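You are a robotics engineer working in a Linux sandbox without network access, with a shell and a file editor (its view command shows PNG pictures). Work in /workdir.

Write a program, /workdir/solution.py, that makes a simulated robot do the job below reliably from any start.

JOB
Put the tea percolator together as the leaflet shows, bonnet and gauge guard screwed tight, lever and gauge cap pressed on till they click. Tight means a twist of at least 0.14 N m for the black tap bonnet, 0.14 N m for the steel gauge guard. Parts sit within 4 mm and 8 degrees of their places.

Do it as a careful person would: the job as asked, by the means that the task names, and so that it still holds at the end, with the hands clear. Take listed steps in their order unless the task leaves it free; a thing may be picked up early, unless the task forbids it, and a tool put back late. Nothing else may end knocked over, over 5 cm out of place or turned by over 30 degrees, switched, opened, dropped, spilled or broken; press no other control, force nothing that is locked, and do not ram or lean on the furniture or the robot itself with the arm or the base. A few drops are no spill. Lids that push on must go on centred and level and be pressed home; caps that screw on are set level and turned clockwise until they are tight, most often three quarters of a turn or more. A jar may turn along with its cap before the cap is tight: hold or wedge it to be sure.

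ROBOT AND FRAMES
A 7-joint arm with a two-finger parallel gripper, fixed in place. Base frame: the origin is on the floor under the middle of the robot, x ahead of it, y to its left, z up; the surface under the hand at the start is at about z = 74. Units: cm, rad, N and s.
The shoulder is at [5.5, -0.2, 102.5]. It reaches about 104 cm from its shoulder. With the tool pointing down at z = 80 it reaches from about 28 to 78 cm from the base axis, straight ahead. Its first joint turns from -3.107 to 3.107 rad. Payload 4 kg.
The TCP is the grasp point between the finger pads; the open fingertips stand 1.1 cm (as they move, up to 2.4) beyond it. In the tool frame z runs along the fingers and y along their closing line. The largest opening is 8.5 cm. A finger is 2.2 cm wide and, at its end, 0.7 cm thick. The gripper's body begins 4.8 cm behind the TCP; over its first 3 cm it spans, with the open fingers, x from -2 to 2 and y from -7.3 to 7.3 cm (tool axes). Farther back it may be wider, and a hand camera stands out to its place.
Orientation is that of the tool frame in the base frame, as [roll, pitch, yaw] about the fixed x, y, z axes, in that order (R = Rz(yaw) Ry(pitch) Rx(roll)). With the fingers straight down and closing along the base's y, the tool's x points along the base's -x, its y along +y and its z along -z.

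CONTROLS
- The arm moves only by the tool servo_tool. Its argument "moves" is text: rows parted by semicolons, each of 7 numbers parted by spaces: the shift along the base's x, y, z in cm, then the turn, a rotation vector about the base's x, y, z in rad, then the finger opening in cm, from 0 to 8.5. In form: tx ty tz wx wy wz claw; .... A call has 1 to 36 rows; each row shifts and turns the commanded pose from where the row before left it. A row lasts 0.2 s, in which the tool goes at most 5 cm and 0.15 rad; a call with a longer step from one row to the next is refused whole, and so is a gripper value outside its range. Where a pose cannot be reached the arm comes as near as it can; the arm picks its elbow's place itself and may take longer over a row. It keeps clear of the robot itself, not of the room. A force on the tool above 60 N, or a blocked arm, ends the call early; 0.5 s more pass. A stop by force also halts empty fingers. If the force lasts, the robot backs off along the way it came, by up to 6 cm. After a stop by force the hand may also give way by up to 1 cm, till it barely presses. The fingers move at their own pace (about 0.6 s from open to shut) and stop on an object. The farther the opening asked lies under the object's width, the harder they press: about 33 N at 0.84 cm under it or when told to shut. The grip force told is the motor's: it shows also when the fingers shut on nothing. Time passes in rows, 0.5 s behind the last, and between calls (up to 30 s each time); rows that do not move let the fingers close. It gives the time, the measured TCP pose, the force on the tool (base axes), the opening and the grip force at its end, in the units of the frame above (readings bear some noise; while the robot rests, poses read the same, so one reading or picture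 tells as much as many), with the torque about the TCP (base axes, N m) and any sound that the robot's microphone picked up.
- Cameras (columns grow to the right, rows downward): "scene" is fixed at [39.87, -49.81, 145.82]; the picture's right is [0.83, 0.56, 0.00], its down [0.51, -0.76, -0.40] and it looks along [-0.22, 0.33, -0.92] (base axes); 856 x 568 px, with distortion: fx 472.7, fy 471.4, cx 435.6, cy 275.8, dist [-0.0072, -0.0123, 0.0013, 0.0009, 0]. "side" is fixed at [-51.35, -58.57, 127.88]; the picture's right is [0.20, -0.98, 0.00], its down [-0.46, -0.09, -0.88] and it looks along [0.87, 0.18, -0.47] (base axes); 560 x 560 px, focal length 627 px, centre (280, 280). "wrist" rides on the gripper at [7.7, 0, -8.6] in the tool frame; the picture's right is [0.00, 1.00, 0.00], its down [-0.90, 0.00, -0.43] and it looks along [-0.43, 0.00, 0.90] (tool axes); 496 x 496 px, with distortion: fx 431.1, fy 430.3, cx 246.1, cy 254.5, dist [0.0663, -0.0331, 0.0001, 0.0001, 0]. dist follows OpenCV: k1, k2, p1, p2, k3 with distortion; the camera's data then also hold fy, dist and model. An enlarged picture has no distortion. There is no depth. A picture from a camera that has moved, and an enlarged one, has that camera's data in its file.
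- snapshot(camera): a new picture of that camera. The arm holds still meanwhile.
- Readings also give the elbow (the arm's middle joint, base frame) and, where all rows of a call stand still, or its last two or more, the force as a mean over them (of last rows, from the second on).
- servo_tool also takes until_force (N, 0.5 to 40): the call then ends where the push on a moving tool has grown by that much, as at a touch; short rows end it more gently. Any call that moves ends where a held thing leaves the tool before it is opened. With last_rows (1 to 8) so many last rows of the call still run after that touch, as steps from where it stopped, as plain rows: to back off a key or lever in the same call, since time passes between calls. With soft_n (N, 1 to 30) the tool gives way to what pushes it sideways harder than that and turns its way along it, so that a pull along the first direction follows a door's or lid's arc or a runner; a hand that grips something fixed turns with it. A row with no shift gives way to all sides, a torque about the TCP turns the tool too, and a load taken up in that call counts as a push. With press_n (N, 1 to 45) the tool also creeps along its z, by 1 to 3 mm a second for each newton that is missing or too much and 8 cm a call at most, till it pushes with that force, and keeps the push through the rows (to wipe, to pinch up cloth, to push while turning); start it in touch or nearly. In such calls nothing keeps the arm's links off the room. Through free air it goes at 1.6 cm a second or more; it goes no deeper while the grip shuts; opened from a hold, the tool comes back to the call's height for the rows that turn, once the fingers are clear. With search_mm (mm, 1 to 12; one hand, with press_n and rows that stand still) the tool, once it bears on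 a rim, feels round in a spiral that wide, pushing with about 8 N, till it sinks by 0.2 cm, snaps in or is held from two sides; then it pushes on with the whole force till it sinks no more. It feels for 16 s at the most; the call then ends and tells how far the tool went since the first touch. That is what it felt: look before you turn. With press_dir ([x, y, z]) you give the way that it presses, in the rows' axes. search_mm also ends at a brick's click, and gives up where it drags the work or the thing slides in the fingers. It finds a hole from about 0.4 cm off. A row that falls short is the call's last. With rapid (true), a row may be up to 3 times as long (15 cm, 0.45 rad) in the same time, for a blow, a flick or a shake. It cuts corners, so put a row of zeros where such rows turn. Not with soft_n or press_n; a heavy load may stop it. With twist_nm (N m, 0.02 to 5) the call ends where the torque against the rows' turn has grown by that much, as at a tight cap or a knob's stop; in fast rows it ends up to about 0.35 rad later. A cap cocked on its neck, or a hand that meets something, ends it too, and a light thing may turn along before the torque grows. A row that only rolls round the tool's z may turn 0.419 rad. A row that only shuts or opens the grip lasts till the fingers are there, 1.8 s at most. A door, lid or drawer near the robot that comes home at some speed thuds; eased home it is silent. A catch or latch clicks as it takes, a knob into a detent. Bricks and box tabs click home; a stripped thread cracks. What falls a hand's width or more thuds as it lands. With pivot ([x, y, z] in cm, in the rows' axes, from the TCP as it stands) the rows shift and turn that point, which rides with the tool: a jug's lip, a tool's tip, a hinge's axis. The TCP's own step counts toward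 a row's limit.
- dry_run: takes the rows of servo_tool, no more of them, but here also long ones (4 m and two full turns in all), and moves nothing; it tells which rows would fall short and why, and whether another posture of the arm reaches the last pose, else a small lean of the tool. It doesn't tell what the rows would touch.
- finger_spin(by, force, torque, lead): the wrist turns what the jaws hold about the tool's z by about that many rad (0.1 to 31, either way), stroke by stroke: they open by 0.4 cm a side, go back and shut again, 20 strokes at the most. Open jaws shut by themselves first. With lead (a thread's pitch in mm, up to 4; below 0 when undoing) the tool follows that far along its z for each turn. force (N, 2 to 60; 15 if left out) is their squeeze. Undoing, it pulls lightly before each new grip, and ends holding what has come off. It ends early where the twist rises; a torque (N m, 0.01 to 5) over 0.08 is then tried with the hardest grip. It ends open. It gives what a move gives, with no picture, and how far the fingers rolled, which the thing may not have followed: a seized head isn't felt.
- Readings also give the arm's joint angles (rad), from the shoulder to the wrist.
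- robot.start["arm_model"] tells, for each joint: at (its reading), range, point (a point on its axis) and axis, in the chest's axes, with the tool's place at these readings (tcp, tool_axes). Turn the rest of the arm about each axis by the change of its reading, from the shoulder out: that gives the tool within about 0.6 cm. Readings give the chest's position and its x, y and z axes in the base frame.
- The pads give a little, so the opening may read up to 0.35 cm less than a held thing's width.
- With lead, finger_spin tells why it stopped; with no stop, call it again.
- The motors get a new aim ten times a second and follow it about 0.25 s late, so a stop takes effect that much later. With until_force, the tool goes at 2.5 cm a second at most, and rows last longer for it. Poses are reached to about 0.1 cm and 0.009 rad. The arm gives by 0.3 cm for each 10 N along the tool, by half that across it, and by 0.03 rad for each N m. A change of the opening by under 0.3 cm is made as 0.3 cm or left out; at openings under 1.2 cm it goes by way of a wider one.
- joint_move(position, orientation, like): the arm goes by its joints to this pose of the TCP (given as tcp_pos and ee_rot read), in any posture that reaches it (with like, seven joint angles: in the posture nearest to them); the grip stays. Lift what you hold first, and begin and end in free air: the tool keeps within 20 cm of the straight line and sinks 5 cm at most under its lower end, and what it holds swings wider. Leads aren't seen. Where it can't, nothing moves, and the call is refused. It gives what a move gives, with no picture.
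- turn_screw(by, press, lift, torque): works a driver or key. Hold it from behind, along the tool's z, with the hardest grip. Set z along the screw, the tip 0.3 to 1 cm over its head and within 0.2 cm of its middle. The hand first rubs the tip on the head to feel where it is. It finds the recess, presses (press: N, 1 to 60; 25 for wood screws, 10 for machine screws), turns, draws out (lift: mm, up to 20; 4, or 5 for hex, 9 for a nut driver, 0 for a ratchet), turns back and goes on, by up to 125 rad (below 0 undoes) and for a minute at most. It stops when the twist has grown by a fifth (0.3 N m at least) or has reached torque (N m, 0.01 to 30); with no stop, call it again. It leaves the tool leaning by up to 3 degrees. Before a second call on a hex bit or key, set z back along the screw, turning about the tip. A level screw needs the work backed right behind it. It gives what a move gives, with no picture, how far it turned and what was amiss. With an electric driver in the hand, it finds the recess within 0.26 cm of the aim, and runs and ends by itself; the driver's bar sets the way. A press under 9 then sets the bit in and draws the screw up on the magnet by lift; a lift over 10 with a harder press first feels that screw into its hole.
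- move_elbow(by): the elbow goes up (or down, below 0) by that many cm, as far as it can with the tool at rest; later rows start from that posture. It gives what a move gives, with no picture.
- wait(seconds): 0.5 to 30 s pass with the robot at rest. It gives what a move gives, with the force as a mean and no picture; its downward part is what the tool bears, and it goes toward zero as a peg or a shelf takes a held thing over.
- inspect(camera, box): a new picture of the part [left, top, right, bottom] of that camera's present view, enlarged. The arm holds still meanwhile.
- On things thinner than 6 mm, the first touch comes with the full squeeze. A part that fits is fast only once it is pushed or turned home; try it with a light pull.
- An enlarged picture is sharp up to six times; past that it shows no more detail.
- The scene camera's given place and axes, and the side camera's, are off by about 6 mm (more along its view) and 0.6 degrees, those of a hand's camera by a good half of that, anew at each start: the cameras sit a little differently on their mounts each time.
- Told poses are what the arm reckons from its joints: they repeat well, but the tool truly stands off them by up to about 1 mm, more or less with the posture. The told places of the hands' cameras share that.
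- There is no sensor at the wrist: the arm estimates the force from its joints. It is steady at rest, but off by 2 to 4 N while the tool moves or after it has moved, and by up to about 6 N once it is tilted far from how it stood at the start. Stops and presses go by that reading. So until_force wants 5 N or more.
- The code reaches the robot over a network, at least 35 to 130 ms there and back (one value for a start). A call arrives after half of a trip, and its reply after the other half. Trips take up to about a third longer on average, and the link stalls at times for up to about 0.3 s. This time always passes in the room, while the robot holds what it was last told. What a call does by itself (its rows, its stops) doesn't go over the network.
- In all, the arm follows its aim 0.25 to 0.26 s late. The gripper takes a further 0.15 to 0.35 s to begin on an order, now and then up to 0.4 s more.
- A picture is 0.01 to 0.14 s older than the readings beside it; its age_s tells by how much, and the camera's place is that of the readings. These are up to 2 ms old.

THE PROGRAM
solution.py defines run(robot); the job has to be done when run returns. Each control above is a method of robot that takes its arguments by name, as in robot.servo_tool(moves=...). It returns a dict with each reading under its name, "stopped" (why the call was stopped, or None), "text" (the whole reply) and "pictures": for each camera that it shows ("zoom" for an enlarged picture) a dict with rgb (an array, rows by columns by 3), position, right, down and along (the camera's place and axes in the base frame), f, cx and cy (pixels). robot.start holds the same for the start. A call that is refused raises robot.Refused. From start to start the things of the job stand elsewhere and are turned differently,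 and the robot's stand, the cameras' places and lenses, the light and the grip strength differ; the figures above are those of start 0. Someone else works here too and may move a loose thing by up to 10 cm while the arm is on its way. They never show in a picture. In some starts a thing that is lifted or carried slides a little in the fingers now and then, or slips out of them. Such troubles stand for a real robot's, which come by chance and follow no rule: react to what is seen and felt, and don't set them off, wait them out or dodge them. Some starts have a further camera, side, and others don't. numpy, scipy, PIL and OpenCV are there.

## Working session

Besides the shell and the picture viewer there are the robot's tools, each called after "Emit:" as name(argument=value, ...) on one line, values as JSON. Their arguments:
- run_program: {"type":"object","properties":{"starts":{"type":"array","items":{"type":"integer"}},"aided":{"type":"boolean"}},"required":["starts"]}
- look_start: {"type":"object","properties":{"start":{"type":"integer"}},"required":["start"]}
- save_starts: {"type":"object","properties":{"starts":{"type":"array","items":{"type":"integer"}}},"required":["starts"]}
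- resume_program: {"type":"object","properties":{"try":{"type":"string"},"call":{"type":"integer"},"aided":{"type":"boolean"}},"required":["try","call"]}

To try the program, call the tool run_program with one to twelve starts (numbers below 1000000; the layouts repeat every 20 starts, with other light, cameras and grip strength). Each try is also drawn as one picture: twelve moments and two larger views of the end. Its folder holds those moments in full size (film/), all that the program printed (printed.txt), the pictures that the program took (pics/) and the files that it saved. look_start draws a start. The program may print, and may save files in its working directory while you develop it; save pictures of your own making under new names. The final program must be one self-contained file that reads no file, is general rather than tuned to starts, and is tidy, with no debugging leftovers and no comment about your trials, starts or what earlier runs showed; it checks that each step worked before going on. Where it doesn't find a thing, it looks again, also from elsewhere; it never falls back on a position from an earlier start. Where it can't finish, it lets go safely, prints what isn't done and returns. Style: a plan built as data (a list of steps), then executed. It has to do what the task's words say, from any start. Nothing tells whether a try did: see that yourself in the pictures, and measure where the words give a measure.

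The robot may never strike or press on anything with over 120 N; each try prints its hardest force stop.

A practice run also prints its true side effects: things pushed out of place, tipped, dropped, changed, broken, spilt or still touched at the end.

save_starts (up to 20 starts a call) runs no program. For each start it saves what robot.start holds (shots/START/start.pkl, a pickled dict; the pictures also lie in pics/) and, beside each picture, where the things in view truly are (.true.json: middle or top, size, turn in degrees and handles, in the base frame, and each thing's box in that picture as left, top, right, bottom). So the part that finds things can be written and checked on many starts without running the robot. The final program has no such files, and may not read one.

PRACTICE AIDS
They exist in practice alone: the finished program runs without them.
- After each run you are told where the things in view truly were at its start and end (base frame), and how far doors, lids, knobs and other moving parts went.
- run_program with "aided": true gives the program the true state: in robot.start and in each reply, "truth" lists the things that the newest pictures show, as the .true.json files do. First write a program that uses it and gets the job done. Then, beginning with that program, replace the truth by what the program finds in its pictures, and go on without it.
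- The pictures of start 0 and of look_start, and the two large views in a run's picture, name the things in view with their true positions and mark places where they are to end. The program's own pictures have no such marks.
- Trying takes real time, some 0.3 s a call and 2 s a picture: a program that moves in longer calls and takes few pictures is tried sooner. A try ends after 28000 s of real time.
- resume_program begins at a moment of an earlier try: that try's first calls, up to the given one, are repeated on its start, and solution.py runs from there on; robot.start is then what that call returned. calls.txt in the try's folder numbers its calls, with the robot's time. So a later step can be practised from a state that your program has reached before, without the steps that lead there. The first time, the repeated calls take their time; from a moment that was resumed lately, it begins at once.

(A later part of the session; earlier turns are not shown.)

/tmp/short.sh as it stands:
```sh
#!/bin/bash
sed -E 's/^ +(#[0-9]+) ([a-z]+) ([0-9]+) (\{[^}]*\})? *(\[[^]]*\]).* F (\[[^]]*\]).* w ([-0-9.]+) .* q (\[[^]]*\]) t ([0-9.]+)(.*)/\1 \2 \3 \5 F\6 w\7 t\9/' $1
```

```bash
cd /workdir; cat > /tmp/fin.py <<'E'
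import pickle,glob,sys,numpy as np,os
np.set_printoptions(suppress=True,precision=2,linewidth=200)
names='pan cup plunger bonnet lever seal guard tube cap stem basket cover lid'.split()
Zs=[75.8,85.7,87.8,86.6,91.1,86,89.3,91.1,94.5,88.4,91.5,94.2,98.1]
D={n:[] for n in names}
for d in sorted(glob.glob('/workdir/runs/0*')):
    r=int(os.path.basename(d)[:3])
    if r<int(sys.argv[1]) or not os.path.exists(d+'/shots.pkl'): continue
    T={k.split()[-1]:v for k,v in pickle.load(open(d+'/shots.pkl','rb'))[-1]['truth'].items()}
    if 'lid' not in T or abs(T['lid'][0][2]-98.1)>.3: continue
    t=T['percolator']; a=np.radians(t[1]+270); R=np.array([[np.cos(a),-np.sin(a)],[np.sin(a),np.cos(a)]]); p=np.array(t[0][:2])-6.75*R[:,0]
    for i,n in enumerate(names):
        if abs(T[n][0][2]-Zs[i])<.3:
            D[n].append([*((np.array(T[n][0][:2])-p)@R-((17.75,11.65,0)[(i>4)+(i>8)],0)),t[1]>-110])
for n in names:
    a=np.array(D[n]); m=np.hypot(a[:,0],a[:,1])
    print(n.ljust(8),len(a),'mean',a[:,:2].mean(0),'front',a[a[:,2]>0,:2].mean(0),'diag',a[a[:,2]==0,:2].mean(0),'sd',a[:,:2].std(0),'top',np.sort(m)[-5:])
E
python3 /tmp/fin.py 37; awk '/^STEP lid/{f=1} f' runs/050_start222/log.txt > /tmp/l.txt; /tmp/short.sh /tmp/l.txt | cut -c1-170 | head -60
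```

```text
pan      43 mean [-0.07 -0.04] front [-0.06 -0.03] diag [-0.08 -0.05] sd [0.07 0.09] top [0.22 0.22 0.24 0.26 0.28]
cup      43 mean [-0.08 -0.02] front [-0.05 -0.03] diag [-0.09 -0.02] sd [0.06 0.07] top [0.18 0.18 0.19 0.19 0.19]
plunger  44 mean [-0.08 -0.01] front [-0.05 -0.02] diag [-0.09  0.  ] sd [0.06 0.06] top [0.18 0.18 0.19 0.19 0.19]
bonnet   44 mean [-0.05  0.01] front [-0.06  0.01] diag [-0.05  0.01] sd [0.05 0.06] top [0.14 0.14 0.14 0.14 0.14]
lever    44 mean [-0.05  0.01] front [-0.06  0.01] diag [-0.05  0.01] sd [0.05 0.06] top [0.14 0.14 0.14 0.14 0.14]
seal     44 mean [-0.07 -0.  ] front [-0.06 -0.01] diag [-0.08  0.  ] sd [0.05 0.05] top [0.14 0.16 0.16 0.16 0.16]
guard    44 mean [-0.06  0.  ] front [-0.06  0.01] diag [-0.06 -0.  ] sd [0.05 0.04] top [0.12 0.13 0.14 0.14 0.14]
tube     44 mean [-0.04  0.01] front [-0.01  0.03] diag [-0.05 -0.  ] sd [0.07 0.07] top [0.16 0.16 0.17 0.18 0.18]
cap      44 mean [-0.06  0.  ] front [-0.06  0.01] diag [-0.06 -0.  ] sd [0.05 0.04] top [0.12 0.13 0.14 0.14 0.14]
stem     44 mean [-0.08 -0.03] front [-0.08 -0.02] diag [-0.08 -0.04] sd [0.07 0.07] top [0.18 0.19 0.19 0.23 0.26]
basket   44 mean [-0.06 -0.04] front [-0.06 -0.04] diag [-0.06 -0.04] sd [0.08 0.07] top [0.19 0.22 0.22 0.22 0.24]
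cover    44 mean [-0.11 -0.05] front [-0.09 -0.05] diag [-0.12 -0.05] sd [0.08 0.08] top [0.26 0.26 0.26 0.32 0.33]
lid      44 mean [-0.15 -0.03] front [-0.16 -0.  ] diag [-0.15 -0.04] sd [0.06 0.09] top [0.25 0.26 0.26 0.27 0.28]
STEP lid 0 real 805.641
#506 servo 1 [ 43.64 -45.   102.36] F[-1.2, 1.0, -1.7] w3.16 t982.6
#507 servo 11 [ 43.48 -44.88 105.38] F[-1.1, 0.6, 0.6] w8.52 t985.4
guide body [ 43.565 -44.838  73.999] [0.034 0.058 0.006] 0.868
#509 servo 22 [ 43.42 -44.95 105.35] F[0.6, 0.4, 1.5] w8.52 t990.6
guide body [ 43.521 -44.895  74.002] [-0.01   0.001  0.009] 0.751
bias lid [-0.036  0.003 -0.001] [-0.036  0.003 -0.001] mean [ 43.543 -44.866  74.001] [ 43.543 -44.866  74.001] true [ 43.427 -44.894]
choose lid 0.0 [0.    0.    5.309] 3.15 (-15, 0) (-45, 0) 1.199 0.796
#511 servo 10 [ 56.46 -14.18 102.41] F[0.8, 0.0, 0.2] w4.72 t994.8
neighbour lid 0.938 1.0 err [-0.1   0.07  0.05] tilt 0
#513 servo 17 [ 56.52 -14.22  86.27] F[-0.7, 1.1, 1.9] w4.72 t1001.9
examine lid [ 56.591 -14.179  74.403] [ 0.045 -0.003  0.003] -0.0 0.839 1 err [-0.11  0.02  0.05] tilt 0
#515 servo 8 [ 56.56 -14.22  79.68] F[0.3, 0.6, 1.5] w4.72 t1005.4
examine lid [ 56.615 -14.181  74.415] [ 0.025 -0.002  0.012] -0.0 0.85 1 err [-0.08  0.02  0.06] tilt 0
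#517 servo 5 [ 56.55 -14.22  79.71] F[-2.0, 0.0, 1.5] w3.2 t1007.5
#518 servo 2 [ 56.57 -14.2   82.74] F[1.0, 1.8, -0.5] w3.2 t1009.2
#519 servo 6 [ 56.58 -14.24  96.81] F[-0.6, 0.1, 1.1] w2.2 t1010.6
TROUBLE it has slipped out # 519
#520 servo 4 [ 56.59 -14.25  96.81] F[-0.2, 1.1, 1.7] w2.2 t1011.9
#521 servo 4 [ 56.58 -14.24  96.81] F[-0.3, 1.1, 1.8] w4.72 t1013.7
#522 servo 1 [ 56.5  -14.19 100.72] F[-0.7, -0.4, 0.3] w4.72 t1015.1
STEP lid 1 real 821.761
#524 servo 1 [ 56.42 -14.2  102.37] F[-0.6, 0.3, 0.7] w4.72 t1016.1
#525 servo 9 [ 36.6  -37.55 109.28] F[1.0, 0.4, 0.7] w8.52 t1018.4
body 0.745 0.531 0.316 0.851 [ 43.517 -44.959  73.994] 137.449
#527 servo 9 [ 56.55 -14.17 102.34] F[-1.1, -0.5, 1.7] w8.52 t1021.1
#528 servo 15 [ 56.56 -14.16  88.33] F[-0.6, 0.3, 2.0] w8.52 t1028.1
#530 servo 4 [ 56.53 -14.24 102.33] F[-0.4, 2.0, 0.5] w8.52 t1030.3
#531 servo 15 [ 56.51 -14.2  102.37] F[-1.1, 0.1, 0.1] w8.52 t1034.6
#532 servo 15 [ 56.51 -14.1   88.28] F[-0.8, 0.3, 1.9] w8.52 t1040.9
#534 servo 4 [ 56.42 -14.07 102.33] F[-2.0, 0.4, 0.1] w8.52 t1043.1
#535 servo 29 [ 56.46 -14.12 102.34] F[-1.6, 0.3, 2.1] w8.52 t1049.6
#536 servo 15 [ 56.42 -14.15  88.3 ] F[-0.6, 0.5, 2.9] w8.52 t1056.7
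close lid False [(0.86, 0)] [ 56.564 -14.453  76.885] err [-0.04 -0.05  0.09] tilt 0
#538 servo 4 [ 56.28 -14.04 102.36] F[-0.1, 1.1, 1.3] w8.52 t1058.6
#539 servo 10 [ 43.42 -44.85 105.21] F[0.6, 1.0, 0.6] w8.52 t1061.2
guide body [ 43.496 -44.94   74.005] [-0.021  0.018  0.011] 0.836
#541 servo 22 [ 43.4  -44.87 105.26] F[-1.5, -0.2, -0.1] w8.52 t1066.3
guide body [ 43.468 -44.959  73.995] [-0.049 -0.     0.001] 0.794
bias lid [-0.016 -0.004  0.005] [-0.016 -0.004  0.005] mean [ 43.482 -44.95   74.   ] [ 43.482 -44.95   74.   ] true [ 43.416 -44.884]
choose lid 0.0 [0.    0.    5.309] 3.15 (-15, 0) (-45, 0) 1.199 0.795
#543 servo 10 [ 56.44 -14.37 102.41] F[-1.7, 1.7, 2.5] w4.72 t1070.7
neighbour lid 0.922 1.0 err [-0.06 -0.    0.08] tilt 0
#545 servo 17 [ 56.49 -14.38  86.38] F[-1.5, 0.5, 2.1] w4.72 t1077.8
examine lid [ 56.584 -14.432  74.425] [ 0.02   0.021 -0.01 ] -0.0 0.863 1 err [-0.02 -0.03  0.08] tilt 0
#547 servo 8 [ 56.44 -14.36  79.81] F[-0.6, -0.2, 1.9] w4.72 t1081.3
#548 servo 2 [ 56.55 -14.49  79.72] F[-0.5, 1.0, 2.6] w4.72 t1082.3
examine lid [ 56.605 -14.423  74.414] [ 0.021  0.009 -0.011] -0.0 0.854 1 err [ 0.   -0.02  0.06] tilt 0
#550 servo 5 [ 56.62 -14.5   79.74] F[-1.3, 1.8, 0.2] w3.16 t1084.3
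#551 servo 2 [ 56.52 -14.47  82.63] F[0.4, 0.4, -1.6] w3.16 t1086.8
#552 servo 6 [ 56.45 -14.37  96.78] F[-0.9, 0.6, 0.4] w2.2 t1088.2
TROUBLE it has slipped out # 552
#553 servo 4 [ 56.46 -14.38  96.81] F[-1.1, 0.5, -0.1] w2.2 t1089.6
#554 servo 4 [ 56.46 -14.38  96.81] F[-1.2, 0.7, 0.0] w4.72 t1091.4
#555 servo 2 [ 56.42 -14.39 100.82] F[-1.5, -0.4, -1.1] w4.72 t1092.3
STEP lid 2 real 854.17
#557 servo 1 [ 56.46 -14.38 102.4 ] F[-0.3, 0.8, -1.0] w4.72 t1093.2
#558 servo 9 [ 36.9  -37.62 109.49] F[-1.8, 1.2, 0.3] w8.52 t1096.3
body 0.777 0.54 0.295 0.865 [ 43.529 -44.932  73.994] 137.509
#560 servo 9 [ 56.62 -14.43 102.53] F[-2.1, -0.8, 0.6] w8.52 t1099.7
```

Emit:
run_program(starts=[230,231,232,233,234,235,236,237,238,239], aided=true)

```text
start 230: the program ran to its end; ended at 831 s after 476 calls; force stops 0; side effects: none; picture: runs/051_start230/film.png
truly, at the start (base frame, cm): tea percolator middle [37.8, -25.1, 85.2], turned -135.0 degrees; white valve cup middle [35.9, -48.4, 75.9], turned -134.0 degrees; brass plunger middle [17.2, -31.8, 77.2], turned -134.0 degrees; orange gauge seal middle [21.7, -62.9, 75.2], turned -134.0 degrees; clear gauge tube middle [13.0, -36.2, 78.7], turned -134.0 degrees; steel riser stem middle [5.6, -44.3, 80.8], turned -134.0 degrees; steel tea basket middle [69.7, -6.9, 76.4], turned 48.0 degrees; steel basket cover middle [62.1, -19.8, 75.7], turned 91.0 degrees; percolator lid middle [55.4, -2.0, 76.8], turned -132.0 degrees; grey drip pan middle [25.2, -44.4, 75.4], turned -134.0 degrees; black tap bonnet middle [30.4, -53.5, 75.8], turned -134.0 degrees; red tap lever middle [26.0, -58.3, 77.5], turned -134.0 degrees; steel gauge guard middle [14.3, -46.4, 78.9], turned -134.0 degrees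; blue gauge cap middle [9.7, -51.2, 75.9], turned -134.0 degrees; teal parts tray middle [20.0, -47.0, 75.1], turned -134.0 degrees
truly, at the end (base frame, cm): tea percolator middle [37.8, -25.0, 85.2], turned -135.0 degrees; white valve cup middle [30.1, -17.3, 85.7], turned -119.0 degrees; brass plunger middle [30.1, -17.3, 87.8], turned -104.0 degrees; orange gauge seal middle [34.4, -21.6, 86.0], turned -103.0 degrees; clear gauge tube middle [34.3, -21.6, 91.1], turned -103.0 degrees; steel riser stem middle [42.6, -29.9, 88.4], turned -89.0 degrees; steel tea basket middle [42.6, -29.9, 91.5], turned 35.0 degrees; steel basket cover middle [42.6, -29.8, 94.2], turned 90.0 degrees; percolator lid middle [42.6, -29.9, 98.1], turned -162.0 degrees; grey drip pan middle [30.1, -17.4, 75.8], turned -135.0 degrees; black tap bonnet middle [30.0, -17.3, 86.6], turned -58.0 degrees; red tap lever middle [30.0, -17.3, 91.1], turned -134.0 degrees; steel gauge guard middle [34.3, -21.6, 89.3], turned -103.0 degrees; blue gauge cap middle [34.3, -21.6, 94.5], turned -104.0 degrees
real 787 calls 476 q3 2.57 jumps 1

start 231: the program ran to its end; ended at 1021 s after 521 calls; force stops 0; side effects: none; picture: runs/051_start231/film.png
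truly, at the start (base frame, cm): tea percolator middle [34.3, -28.6, 85.2], turned -135.0 degrees; white valve cup middle [32.2, -52.0, 75.9], turned -135.0 degrees; brass plunger middle [13.8, -35.0, 77.2], turned -135.0 degrees; orange gauge seal middle [17.6, -66.1, 75.2], turned -135.0 degrees; clear gauge tube middle [9.6, -39.2, 78.7], turned -135.0 degrees; steel riser stem middle [2.0, -47.2, 80.8], turned -135.0 degrees; steel tea basket middle [68.7, -10.0, 76.4], turned 12.0 degrees; steel basket cover middle [61.6, -21.3, 75.7], turned 132.0 degrees; percolator lid middle [50.9, -5.6, 76.8], turned -135.0 degrees; grey drip pan middle [21.6, -47.7, 75.4], turned -135.0 degrees; black tap bonnet middle [26.5, -56.9, 75.8], turned -135.0 degrees; red tap lever middle [22.1, -61.7, 77.5], turned -135.0 degrees; steel gauge guard middle [10.6, -49.5, 78.9], turned -135.0 degrees; blue gauge cap middle [5.9, -54.2, 75.9], turned -135.0 degrees; teal parts tray middle [16.3, -50.2, 75.1], turned -135.0 degrees
truly, at the end (base frame, cm): tea percolator middle [34.2, -28.5, 85.2], turned -135.0 degrees; brass plunger middle [26.5, -20.7, 87.8], turned -107.0 degrees; clear gauge tube middle [30.9, -25.2, 91.1], turned -105.0 degrees; steel riser stem middle [39.0, -33.3, 88.4], turned -90.0 degrees; steel tea basket middle [39.1, -33.4, 91.5], turned -20.0 degrees; steel basket cover middle [39.0, -33.4, 94.2], turned 117.0 degrees; percolator lid middle [39.1, -33.3, 98.1], turned -165.0 degrees; grey drip pan middle [26.4, -20.8, 75.8], turned -135.0 degrees; black tap bonnet middle [26.5, -20.7, 86.6], turned -135.0 degrees; red tap lever middle [26.5, -20.7, 91.1], turned -135.0 degrees; steel gauge guard middle [30.8, -25.1, 89.3], turned -98.0 degrees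; blue gauge cap middle [30.8, -25.1, 94.5], turned -90.0 degrees
drip pan: it is not between the fingers; trying again
real 861 calls 521 q3 1.95 jumps 0

start 232: the program ran to its end; ended at 835 s after 487 calls; force stops 0; side effects: none; picture: runs/051_start232/film.png
truly, at the start (base frame, cm): tea percolator middle [40.4, -0.7, 85.2], turned -92.0 degrees; white valve cup middle [54.5, -19.0, 75.9], turned -90.0 degrees; brass plunger middle [29.5, -20.0, 77.2], turned -90.0 degrees; orange gauge seal middle [54.2, -39.3, 75.2], turned -90.0 degrees; clear gauge tube middle [29.5, -26.0, 78.7], turned -90.0 degrees; steel riser stem middle [29.8, -37.0, 80.8], turned -90.0 degrees; steel tea basket middle [52.5, 37.5, 76.4], turned -84.0 degrees; steel basket cover middle [54.1, 23.6, 75.7], turned -84.0 degrees; percolator lid middle [35.9, 28.6, 76.8], turned -84.0 degrees; grey drip pan middle [44.0, -23.5, 75.4], turned -90.0 degrees; black tap bonnet middle [54.0, -26.5, 75.8], turned -90.0 degrees; red tap lever middle [54.2, -33.0, 77.5], turned -90.0 degrees; steel gauge guard middle [37.5, -32.5, 78.9], turned -90.0 degrees; blue gauge cap middle [37.5, -39.2, 75.9], turned -90.0 degrees; teal parts tray middle [42.0, -29.0, 75.1], turned -90.0 degrees
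truly, at the end (base frame, cm): tea percolator middle [40.4, -0.7, 85.2], turned -92.0 degrees; brass plunger middle [29.5, -0.3, 87.8], turned -60.0 degrees; orange gauge seal middle [35.6, -0.5, 86.0], turned -91.0 degrees; clear gauge tube middle [35.5, -0.4, 91.1], turned -45.0 degrees; steel riser stem middle [47.1, -0.9, 88.4], turned -30.0 degrees; steel tea basket middle [47.1, -0.8, 91.5], turned -113.0 degrees; steel basket cover middle [47.2, -0.8, 94.2], turned -100.0 degrees; percolator lid middle [47.4, -0.9, 98.1], turned -129.0 degrees; grey drip pan middle [29.5, -0.2, 75.8], turned -92.0 degrees; black tap bonnet middle [29.5, -0.3, 86.6], turned -90.0 degrees; red tap lever middle [29.5, -0.3, 91.1], turned -91.0 degrees; steel gauge guard middle [35.6, -0.5, 89.3], turned -44.0 degrees; blue gauge cap middle [35.6, -0.5, 94.5], turned -45.0 degrees
real 784 calls 487 q3 2.40 jumps 0 lid [-0.25 -0.04  0.  ] tilt 0 yaw 0 age 0;

start 233: the program ran to its end; ended at 841 s after 483 calls; force stops 0; side effects: none; picture: runs/051_start233/film.png
truly, at the start (base frame, cm): tea percolator middle [36.0, -37.0, 85.2], turned -132.0 degrees; white valve cup middle [32.2, -59.0, 75.9], turned -135.0 degrees; brass plunger middle [13.8, -42.1, 77.2], turned -135.0 degrees; orange gauge seal middle [17.6, -73.2, 75.2], turned -135.0 degrees; clear gauge tube middle [9.6, -46.3, 78.7], turned -135.0 degrees; steel riser stem middle [2.0, -54.3, 80.8], turned -135.0 degrees; steel tea basket middle [68.7, -17.0, 76.4], turned 38.0 degrees; steel basket cover middle [57.7, -30.5, 75.7], turned -150.0 degrees; percolator lid middle [50.9, -12.7, 76.8], turned -135.0 degrees; grey drip pan middle [21.6, -54.8, 75.4], turned -135.0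 degrees; black tap bonnet middle [26.5, -64.0, 75.8], turned -135.0 degrees; red tap lever middle [22.1, -68.7, 77.5], turned -135.0 degrees; steel gauge guard middle [10.6, -56.6, 78.9], turned -135.0 degrees; blue gauge cap middle [5.9, -61.3, 75.9], turned -135.0 degrees
truly, at the end (base frame, cm): tea percolator middle [36.0, -37.0, 85.2], turned -132.0 degrees; white valve cup middle [28.0, -29.7, 85.7], turned -135.0 degrees; brass plunger middle [28.0, -29.7, 87.8], turned -120.0 degrees; orange gauge seal middle [32.5, -33.7, 86.0], turned -135.0 degrees; clear gauge tube middle [32.4, -33.7, 91.1], turned -120.0 degrees; steel riser stem middle [41.1, -41.6, 88.4], turned -105.0 degrees; steel tea basket middle [41.0, -41.6, 91.5], turned 8.0 degrees; percolator lid middle [41.1, -41.6, 98.1], turned -165.0 degrees; grey drip pan middle [28.0, -29.7, 75.8], turned -132.0 degrees; black tap bonnet middle [27.9, -29.6, 86.6], turned -134.0 degrees; red tap lever middle [27.9, -29.6, 91.1], turned -132.0 degrees; steel gauge guard middle [32.4, -33.8, 89.3], turned -118.0 degrees; blue gauge cap middle [32.4, -33.8, 94.5], turned -105.0 degrees
real 784 calls 483 q3 1.70 jumps 0

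start 234: the program ran to its end; ended at 842 s after 488 calls; force stops 0; side effects: none; picture: runs/051_start234/film.png
truly, at the start (base frame, cm): tea percolator middle [42.7, -0.7, 85.2], turned -89.0 degrees; white valve cup middle [54.5, -19.0, 75.9], turned -90.0 degrees; brass plunger middle [29.5, -20.0, 77.2], turned -90.0 degrees; orange gauge seal middle [54.2, -39.3, 75.2], turned -90.0 degrees; clear gauge tube middle [29.5, -26.0, 78.7], turned -90.0 degrees; steel riser stem middle [29.8, -37.0, 80.8], turned -90.0 degrees; steel tea basket middle [52.5, 34.4, 76.4], turned -88.0 degrees; steel basket cover middle [54.3, 19.7, 75.7], turned -149.0 degrees; percolator lid middle [35.2, 26.8, 76.8], turned -88.0 degrees; grey drip pan middle [44.0, -23.5, 75.4], turned -90.0 degrees; black tap bonnet middle [54.0, -26.5, 75.8], turned -90.0 degrees; red tap lever middle [54.2, -33.0, 77.5], turned -90.0 degrees; steel gauge guard middle [37.5, -32.5, 78.9], turned -90.0 degrees; blue gauge cap middle [37.5, -39.2, 75.9], turned -90.0 degrees; teal parts tray middle [42.2, 27.1, 74.7], turned -88.0 degrees
truly, at the end (base frame, cm): tea percolator middle [42.6, -0.7, 85.2], turned -90.0 degrees; white valve cup middle [31.7, -0.6, 85.7], turned -76.0 degrees; brass plunger middle [31.7, -0.6, 87.8], turned -61.0 degrees; orange gauge seal middle [37.8, -0.6, 86.0], turned -90.0 degrees; clear gauge tube middle [37.8, -0.7, 91.1], turned -45.0 degrees; steel riser stem middle [49.6, -0.6, 88.4], turned -30.0 degrees; steel tea basket middle [49.5, -0.6, 91.5], turned -115.0 degrees; steel basket cover middle [49.6, -0.6, 94.2], turned -164.0 degrees; percolator lid middle [49.5, -0.6, 98.1], turned -133.0 degrees; grey drip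 pan middle [31.7, -0.7, 75.8], turned -91.0 degrees; black tap bonnet middle [31.7, -0.7, 86.6], turned -76.0 degrees; red tap lever middle [31.7, -0.7, 91.1], turned -89.0 degrees; steel gauge guard middle [37.8, -0.7, 89.3], turned -44.0 degrees; blue gauge cap middle [37.8, -0.7, 94.5], turned -45.0 degrees
real 801 calls 488 q3 2.24 jumps 0 stem [-0.25 -0.1   0.  ] tilt 0 yaw 0 age 0; cover [-0.25 -0.1   0.  ] tilt 0 yaw 0 age 0;

start 235: the program ran to its end; ended at 837 s after 485 calls; force stops 0; side effects: none; picture: runs/051_start235/film.png
truly, at the start (base frame, cm): tea percolator middle [30.7, -32.1, 85.2], turned -135.0 degrees; white valve cup middle [28.2, -56.2, 75.9], turned -137.0 degrees; brass plunger middle [10.3, -38.7, 77.2], turned -137.0 degrees; orange gauge seal middle [13.3, -70.0, 75.2], turned -137.0 degrees; clear gauge tube middle [6.0, -42.9, 78.7], turned -137.0 degrees; steel riser stem middle [-1.8, -50.6, 80.8], turned -137.0 degrees; steel tea basket middle [65.5, -13.2, 76.4], turned 160.0 degrees; steel basket cover middle [55.9, -26.1, 75.7], turned -132.0 degrees; percolator lid middle [47.6, -9.1, 76.8], turned -132.0 degrees; grey drip pan middle [17.7, -51.7, 75.4], turned -137.0 degrees; black tap bonnet middle [22.4, -61.0, 75.8], turned -137.0 degrees; red tap lever middle [17.9, -65.6, 77.5], turned -137.0 degrees; steel gauge guard middle [6.7, -53.1, 78.9], turned -137.0 degrees; blue gauge cap middle [1.9, -57.8, 75.9], turned -137.0 degrees; teal parts tray middle [12.4, -54.0, 75.1], turned -137.0 degrees
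truly, at the end (base frame, cm): tea percolator middle [30.7, -32.1, 85.2], turned -135.0 degrees; white valve cup middle [23.0, -24.4, 85.7], turned -136.0 degrees; brass plunger middle [23.0, -24.4, 87.8], turned -122.0 degrees; orange gauge seal middle [27.2, -28.7, 86.0], turned -107.0 degrees; clear gauge tube middle [27.1, -28.6, 91.1], turned -106.0 degrees; steel riser stem middle [35.5, -37.0, 88.4], turned -107.0 degrees; steel tea basket middle [35.5, -37.0, 91.5], turned 130.0 degrees; steel basket cover middle [35.5, -37.0, 94.2], turned -148.0 degrees; percolator lid middle [35.5, -36.9, 98.1], turned -162.0 degrees; grey drip pan middle [23.0, -24.4, 75.8], turned -135.0 degrees; black tap bonnet middle [22.9, -24.4, 86.6], turned -121.0 degrees; red tap lever middle [22.9, -24.4, 91.1], turned -134.0 degrees; steel gauge guard middle [27.2, -28.7, 89.3], turned -106.0 degrees; blue gauge cap middle [27.2, -28.7, 94.5], turned -106.0 degrees
SLID guard [-0.04  0.    0.33] [-0.01  0.04  0.27] 0 # 284
real 784 calls 485 q3 1.74 jumps 0

start 236: the program ran to its end; ended at 1018 s after 516 calls; force stops 0; side effects: none; picture: runs/051_start236/film.png
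truly, at the start (base frame, cm): tea percolator middle [38.6, -33.6, 85.2], turned -136.0 degrees; white valve cup middle [35.7, -55.5, 75.9], turned -135.0 degrees; brass plunger middle [17.3, -38.5, 77.2], turned -135.0 degrees; orange gauge seal middle [21.2, -69.6, 75.2], turned -135.0 degrees; clear gauge tube middle [13.1, -42.8, 78.7], turned -135.0 degrees; steel riser stem middle [5.5, -50.8, 80.8], turned -135.0 degrees; steel tea basket middle [73.0, -16.1, 76.4], turned -139.0 degrees; steel basket cover middle [62.4, -25.4, 75.7], turned -139.0 degrees; percolator lid middle [56.1, -7.6, 76.8], turned -139.0 degrees; grey drip pan middle [25.1, -51.3, 75.4], turned -135.0 degrees; black tap bonnet middle [30.1, -60.4, 75.8], turned -135.0 degrees; red tap lever middle [25.6, -65.2, 77.5], turned -135.0 degrees; steel gauge guard middle [14.2, -53.0, 78.9], turned -135.0 degrees; blue gauge cap middle [9.4, -57.8, 75.9], turned -135.0 degrees; teal parts tray middle [19.8, -53.7, 75.1], turned -135.0 degrees
truly, at the end (base frame, cm): tea percolator middle [38.6, -33.6, 85.2], turned -136.0 degrees; white valve cup middle [31.1, -25.7, 85.7], turned -118.0 degrees; brass plunger middle [31.1, -25.7, 87.8], turned -106.0 degrees; orange gauge seal middle [35.3, -30.1, 86.0], turned -120.0 degrees; clear gauge tube middle [35.2, -30.0, 91.1], turned -120.0 degrees; steel riser stem middle [43.4, -38.5, 88.4], turned -90.0 degrees; steel tea basket middle [43.4, -38.5, 91.5], turned -168.0 degrees; steel basket cover middle [43.5, -38.5, 94.2], turned -154.0 degrees; percolator lid middle [43.5, -38.5, 98.1], turned -169.0 degrees; grey drip pan middle [31.1, -25.7, 75.8], turned -137.0 degrees; black tap bonnet middle [31.1, -25.7, 86.6], turned 180.0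 degrees; red tap lever middle [31.1, -25.7, 91.1], turned -136.0 degrees; steel gauge guard middle [35.3, -30.1, 89.3], turned -103.0 degrees; blue gauge cap middle [35.3, -30.1, 94.5], turned -105.0 degrees
drip pan: it is not between the fingers; trying again
real 881 calls 516 q3 1.70 jumps 0

start 237: the program ran to its end; ended at 861 s after 497 calls; force stops 0; side effects: none; picture: runs/051_start237/film.png
truly, at the start (base frame, cm): tea percolator middle [39.5, -6.0, 85.2], turned -90.0 degrees; white valve cup middle [54.5, -24.0, 75.9], turned -90.0 degrees; brass plunger middle [29.5, -25.0, 77.2], turned -90.0 degrees; orange gauge seal middle [54.2, -44.3, 75.2], turned -90.0 degrees; clear gauge tube middle [29.5, -31.0, 78.7], turned -90.0 degrees; steel riser stem middle [29.8, -42.0, 80.8], turned -90.0 degrees; steel tea basket middle [50.1, 33.5, 76.4], turned -45.0 degrees; steel basket cover middle [53.9, 18.2, 75.7], turned -84.0 degrees; percolator lid middle [35.7, 23.1, 76.8], turned -84.0 degrees; grey drip pan middle [44.0, -28.5, 75.4], turned -90.0 degrees; black tap bonnet middle [54.0, -31.5, 75.8], turned -90.0 degrees; red tap lever middle [54.2, -38.0, 77.5], turned -90.0 degrees; steel gauge guard middle [37.5, -37.5, 78.9], turned -90.0 degrees; blue gauge cap middle [37.5, -44.2, 75.9], turned -90.0 degrees; teal parts tray middle [42.7, 23.9, 74.7], turned -84.0 degrees
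truly, at the end (base frame, cm): tea percolator middle [39.4, -5.9, 85.2], turned -91.0 degrees; white valve cup middle [28.4, -5.9, 85.7], turned -90.0 degrees; brass plunger middle [28.4, -5.9, 87.8], turned -61.0 degrees; orange gauge seal middle [34.6, -5.8, 86.0], turned -60.0 degrees; clear gauge tube middle [34.5, -5.9, 91.1], turned -59.0 degrees; steel riser stem middle [46.3, -6.0, 88.4], turned -50.0 degrees; steel tea basket middle [46.3, -6.1, 91.5], turned -66.0 degrees; steel basket cover middle [46.4, -6.0, 94.2], turned -99.0 degrees; percolator lid middle [46.3, -5.9, 98.1], turned -113.0 degrees; grey drip pan middle [28.4, -5.8, 75.8], turned -90.0 degrees; black tap bonnet middle [28.4, -5.8, 86.6], turned -75.0 degrees; red tap lever middle [28.4, -5.8, 91.1], turned -89.0 degrees; steel gauge guard middle [34.5, -5.9, 89.3], turned -59.0 degrees; blue gauge cap middle [34.5, -5.9, 94.5], turned -91.0 degrees
SLID lever [ 0.03 -0.    0.43] [0.13 0.08 0.26] 0 # 222
SLID guard [-0.05 -0.    0.36] [0.02 0.05 0.33] 0 # 285
real 819 calls 497 q3 2.38 jumps 0 cover [-0.25 -0.02  0.  ] tilt 0 yaw 0 age 0;

start 238: the program ran to its end; ended at 770 s after 488 calls; force stops 0; side effects: none; picture: runs/051_start238/film.png
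truly, at the start (base frame, cm): tea percolator middle [39.5, -11.0, 85.2], turned -90.0 degrees; white valve cup middle [54.4, -28.2, 75.9], turned -88.0 degrees; brass plunger middle [29.5, -30.2, 77.2], turned -88.0 degrees; orange gauge seal middle [54.9, -48.5, 75.2], turned -88.0 degrees; clear gauge tube middle [29.7, -36.2, 78.7], turned -88.0 degrees; steel riser stem middle [30.5, -47.2, 80.8], turned -88.0 degrees; steel tea basket middle [53.0, 26.4, 76.4], turned -91.0 degrees; steel basket cover middle [52.8, 12.4, 75.7], turned -91.0 degrees; percolator lid middle [35.4, 19.7, 76.8], turned -91.0 degrees; grey drip pan middle [44.1, -33.1, 75.4], turned -88.0 degrees; black tap bonnet middle [54.2, -35.7, 75.8], turned -88.0 degrees; red tap lever middle [54.7, -42.2, 77.5], turned -88.0 degrees; steel gauge guard middle [38.0, -42.4, 78.9], turned -88.0 degrees; blue gauge cap middle [38.3, -49.1, 75.9], turned -88.0 degrees; teal parts tray middle [42.3, -38.7, 75.1], turned -88.0 degrees
truly, at the end (base frame, cm): tea percolator middle [39.5, -11.0, 85.2], turned -90.0 degrees; white valve cup middle [28.5, -11.0, 85.7], turned -87.0 degrees; brass plunger middle [28.6, -11.0, 87.8], turned -72.0 degrees; orange gauge seal middle [34.6, -10.9, 86.0], turned 136.0 degrees; clear gauge tube middle [29.7, -36.2, 78.7], turned -88.0 degrees; steel riser stem middle [30.5, -47.2, 80.8], turned -88.0 degrees; steel tea basket middle [53.0, 26.4, 76.4], turned -91.0 degrees; steel basket cover middle [52.8, 12.4, 75.7], turned -91.0 degrees; percolator lid middle [35.4, 19.7, 76.8], turned -91.0 degrees; grey drip pan middle [28.5, -11.0, 75.8], turned -90.0 degrees; black tap bonnet middle [28.5, -11.0, 86.6], turned -76.0 degrees; red tap lever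 middle [28.5, -11.0, 91.1], turned -90.0 degrees; steel gauge guard middle [35.8, -4.2, 75.7], turned -124.0 degrees; blue gauge cap middle [38.3, -49.1, 75.9], turned -88.0 degrees; teal parts tray middle [42.3, -38.7, 75.1], turned -88.0 degrees; teal parts tray middle [42.4, 19.6, 74.7], turned -91.0 degrees
SLID guard [-0.05  0.    0.28] [-0.1   0.04  0.26] 1 # 282
guard: it does not get tight. Not done: guard, tube, cap, stem, basket, cover, lid
DROPPED guard [ 34.7 -11.   89.2] ['heard: thud'] # 483
real 724 calls 488 q3 2.20 jumps 0 guard [ -1.2  -6.8 -11.7] tilt 99 yaw 0 age 0; tube [  4.9  25.2 -12.4] tilt 0 yaw 0 age 0; cap [ -3.7  38.1 -18.5] tilt

start 239: the program ran to its end; ended at 1125 s after 560 calls; force stops 0; side effects: none; picture: runs/051_start239/film.png
truly, at the start (base frame, cm): tea percolator middle [41.3, 9.2, 85.2], turned -90.0 degrees; white valve cup middle [54.5, -9.0, 75.9], turned -90.0 degrees; brass plunger middle [29.5, -10.0, 77.2], turned -90.0 degrees; orange gauge seal middle [54.2, -29.3, 75.2], turned -90.0 degrees; clear gauge tube middle [29.5, -16.0, 78.7], turned -90.0 degrees; steel riser stem middle [29.8, -27.0, 80.8], turned -90.0 degrees; steel tea basket middle [51.2, 46.1, 76.4], turned -64.0 degrees; steel basket cover middle [52.7, 32.5, 75.7], turned -30.0 degrees; percolator lid middle [35.1, 38.5, 76.8], turned -84.0 degrees; grey drip pan middle [44.0, -13.5, 75.4], turned -90.0 degrees; black tap bonnet middle [54.0, -16.5, 75.8], turned -90.0 degrees; red tap lever middle [54.2, -23.0, 77.5], turned -90.0 degrees; steel gauge guard middle [37.5, -22.5, 78.9], turned -90.0 degrees; blue gauge cap middle [37.5, -29.2, 75.9], turned -90.0 degrees; teal parts tray middle [42.1, 39.3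, 74.7], turned -84.0 degrees
truly, at the end (base frame, cm): tea percolator middle [41.3, 9.2, 85.2], turned -90.0 degrees; white valve cup middle [30.4, 9.3, 85.7], turned -76.0 degrees; brass plunger middle [30.4, 9.2, 87.8], turned -45.0 degrees; orange gauge seal middle [36.5, 9.2, 86.0], turned -45.0 degrees; clear gauge tube middle [36.4, 9.2, 91.1], turned -45.0 degrees; steel riser stem middle [48.2, 9.2, 88.4], turned -28.0 degrees; steel tea basket middle [48.1, 9.2, 91.5], turned -95.0 degrees; steel basket cover middle [48.2, 9.3, 94.2], turned -45.0 degrees; percolator lid middle [48.2, 9.2, 98.1], turned -114.0 degrees; grey drip pan middle [30.4, 9.3, 75.8], turned -90.0 degrees; black tap bonnet middle [30.4, 9.2, 86.6], turned -75.0 degrees; red tap lever middle [30.4, 9.2, 91.1], turned -89.0 degrees; steel gauge guard middle [36.5, 9.2, 89.3], turned -44.0 degrees; blue gauge cap middle [36.5, 9.2, 94.5], turned -30.0 degrees
drip pan: it is not between the fingers; trying again
stem: it has slipped out; trying again
DROPPED stem [ 29.9 -27.   90.5] ['heard: snap'] # 444
real 893 calls 560 q3 1.74 jumps 0
```

```bash
cd /workdir; awk '/^STEP guard/{f=1} f' runs/051_start238/log.txt > /tmp/l.txt; /tmp/short.sh /tmp/l.txt | cut -c1-190 | head -48; echo ...; grep -E '^(stroke|hard|MOVED)' /tmp/l.txt | cut -c1-120 | head -50; ls runs/051_start238/o2[6-9]* runs/051_start238/o[34]*
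```

```text
STEP guard 0 real 395.851
#260 servo 1 [ 34.54 -10.86 102.43] F[0.6, -0.7, 0.4] w3.98 t423.2
#261 servo 1 [ 34.79 -10.99 102.41] F[0.6, 0.2, 1.2] w3.98 t424.0
#262 servo 1 [ 34.83 -10.98  99.31] F[-0.9, 0.9, -0.3] w3.98 t424.8
#264 servo 1 [ 34.81 -10.92 102.42] F[0.1, 0.4, -2.1] w3.98 t425.9
#265 servo 22 [ 34.82 -10.92 102.41] F[-0.5, 0.2, 0.1] w3.98 t430.9
#266 servo 1 [ 34.85 -10.91  99.38] F[-0.5, -0.2, 0.8] w3.98 t431.6
bias guard [-0.008 -0.008  0.   ] [-0.008 -0.008  0.   ] mean [ 34.619 -10.999  85.857] [ 34.619 -10.999  85.857] true [ 34.291 -11.   ]
choose guard 0.0 [ 0.    0.   10.38] 2.06 (-45, 0) (-30, 0) 1.193 0.792
#268 servo 1 [ 34.74 -10.86 102.41] F[-0.4, -0.5, 0.1] w3.98 t434.8
#269 servo 17 [ 38.08 -42.23 102.42] F[0.2, -1.3, -0.1] w3.67 t438.9
neighbour stem 0.77 1.0 err [-0.02 -0.01  0.  ] tilt 0
neighbour guard 0.701 1.0 err [ 0.05  0.01 -0.  ] tilt 0
neighbour cap 0.811 1.0 err [0.03 0.01 0.05] tilt 0
neighbour tube 0.698 1.0 err [-0.01  0.02 -0.  ] tilt 0
#271 servo 4 [ 38.11 -42.18  90.4 ] F[-0.2, 0.7, 0.8] w3.67 t440.5
examine guard [ 38.031 -42.416  74.415] [-0.045 -0.188  0.015] -0.0 0.815 1 err [ 0.03 -0.02  0.01] tilt 0
#273 servo 7 [ 38.01 -42.33  84.78] F[-0.4, 0.6, 2.1] w3.67 t443.7
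#274 servo 2 [ 38.   -42.47  84.79] F[-0.9, 1.1, 0.9] w3.67 t444.7
examine guard [ 37.995 -42.388  74.421] [-0.036  0.028  0.006] -0.0 0.827 1 err [-0.    0.01  0.02] tilt 0
#276 servo 5 [ 38.01 -42.47  84.81] F[-0.5, 1.3, 1.0] w2.03 t446.8
#277 servo 2 [ 37.99 -42.48  87.81] F[-1.3, -0.4, -0.6] w2.03 t448.6
#278 servo 6 [ 37.91 -42.4  110.38] F[-0.4, 0.4, -0.4] w2.03 t450.5
#279 servo 12 [ 34.59 -11.02 110.41] F[0.7, 1.4, -1.5] w2.03 t453.5
moved? 163 0.814
#281 servo 3 [ 34.54 -10.96 101.05] F[0.1, 0.5, 0.1] w2.03 t454.9
in hand guard [-0.05   0.     0.285] -0.0 0.636 true offset [-0.103  0.045  0.255] 1 w 2.03 22.6
#283 servo 5 [ 34.61 -11.08  97.87] F[0.7, -1.0, 1.1] w2.03 t457.1
#284 servo 9 [ 34.6  -11.08  96.55] F[-0.4, 0.7, 1.0] w2.03 t459.0
touch guard [-0.12  -0.002 11.871] 11.4
in hand guard [-0.034  0.     0.031] -0.001 0.641 true offset [-0.022  0.007  0.071] 1 w 2.03 22.2
#286 servo 9 [ 34.72 -11.09  96.44] F[-1.1, 0.4, 9.5] w2.03 t461.5
#287 servo 1 [ 34.66 -11.07  96.42] F[0.3, 0.8, 4.6] w2.03 t462.3
NUDGED guard [ 0.024 -0.017 11.74 ] 11.4
#288 servo 4 [ 34.65 -11.08  96.3 ] F[0.7, 0.8, 1.9] w2.96 t463.9
#289 servo 7 [ 34.6  -11.07  96.27] F[-0.3, -0.2, -0.1] w2.96 t466.6
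#290 servo 1 [ 34.54 -10.94  95.59] F[-0.7, 0.1, 0.4] w2.96 t467.4
#291 servo 2 [ 34.58 -11.07  95.81] F[-1.3, 1.0, 0.4] w2.96 t468.4
#292 servo 2 [ 34.67 -10.98  95.79] F[-1.1, 0.4, 0.8] w2.96 t469.3
#293 servo 4 [ 34.67 -10.97  95.79] F[-1.2, 0.4, 0.7] w0.0 t471.1
#294 servo 19 [ 34.63 -11.02  95.58] F[0.7, -0.8, -0.7] w0.0 t476.0
stroke 5.401 -0.09 0.86 0.4 22.4
#295 servo 4 [ 34.62 -11.03  95.58] F[0.7, -0.4, -0.5] w3.0 t478.0
#296 servo 14 [ 34.64 -11.02  95.62] F[0.2, 0.9, 0.4] w3.0 t483.0
#297 servo 1 [ 34.56 -10.98  95.45] F[0.7, 2.4, 0.3] w3.0 t483.7
#298 servo 2 [ 34.53 -11.02  95.62] F[0.4, 0.6, -0.3] w3.0 t484.7
#299 servo 2 [ 34.69 -11.01  95.62] F[-0.1, 0.7, -0.7] w3.0 t485.6
#300 servo 2 [ 34.61 -10.93  95.62] F[0.5, 1.0, -0.4] w3.0 t486.6
...
stroke 5.401 -0.09 0.86 0.4 22.4
stroke 5.4 -0.09 1.719 0.17 22.9
stroke 5.401 -0.09 2.579 0.06 22.4
stroke 1.754 -0.09 2.858 -0.02 22.9
stroke 0.297 -0.02 2.905 -0.03 22.9
stroke 0.3 -0.05 2.953 -0.04 21.8
stroke 0.296 0.0 3.0 -0.05 22.7
stroke 0.3 0.05 3.048 -0.04 22.6
stroke 0.303 0.05 3.096 -0.03 22.6
stroke 0.296 -0.01 3.143 -0.04 22.2
stroke 0.3 0.0 3.191 -0.04 22.4
hard [0.07, 0.08, 0.2, 0.11] [ 0.171  0.019 15.13 ]
hard [0.08, 0.1, 0.06, 0.09] [ 0.171 -0.031 15.12 ]
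hard [0.22, 0.12, 0.14, 0.07] [ 0.131  0.069 15.13 ]
hard [0.1, 0.17, 0.14, 0.22] [ 0.121  0.069 15.12 ]
hard [0.15, 0.15, 0.14, 0.12] [ 0.091  0.059 15.12 ]
hard [0.1, 0.16, 0.18, 0.16] [ 0.101  0.059 15.11 ]
hard [0.18, 0.12, 0.23, 0.24] [ 0.161  0.069 15.1  ]
hard [0.16, 0.12, 0.24, 0.15] [ 0.151  0.049 15.12 ]
hard [0.22, 0.13, 0.08, 0.25] [ 0.101 -0.001 15.13 ]
hard [0.17, 0.18, 0.14, 0.23] [ 0.141 -0.021 15.1  ]
hard [0.19, 0.13, 0.19, 0.13] [ 0.181  0.039 15.12 ]
hard [0.26, 0.19, 0.12, 0.17] [ 0.061  0.059 15.11 ]
hard [0.14, 0.12, 0.16, 0.18] [ 0.121  0.009 15.12 ]
hard [0.18, 0.14, 0.19, 0.11] [ 0.091  0.009 15.11 ]
runs/051_start238/o272_guard.jpg
runs/051_start238/o275_guard.jpg
runs/051_start238/o282_held.jpg
runs/051_start238/o285_held.jpgls: cannot access 'runs/051_start238/o[34]*': No such file or directory
```

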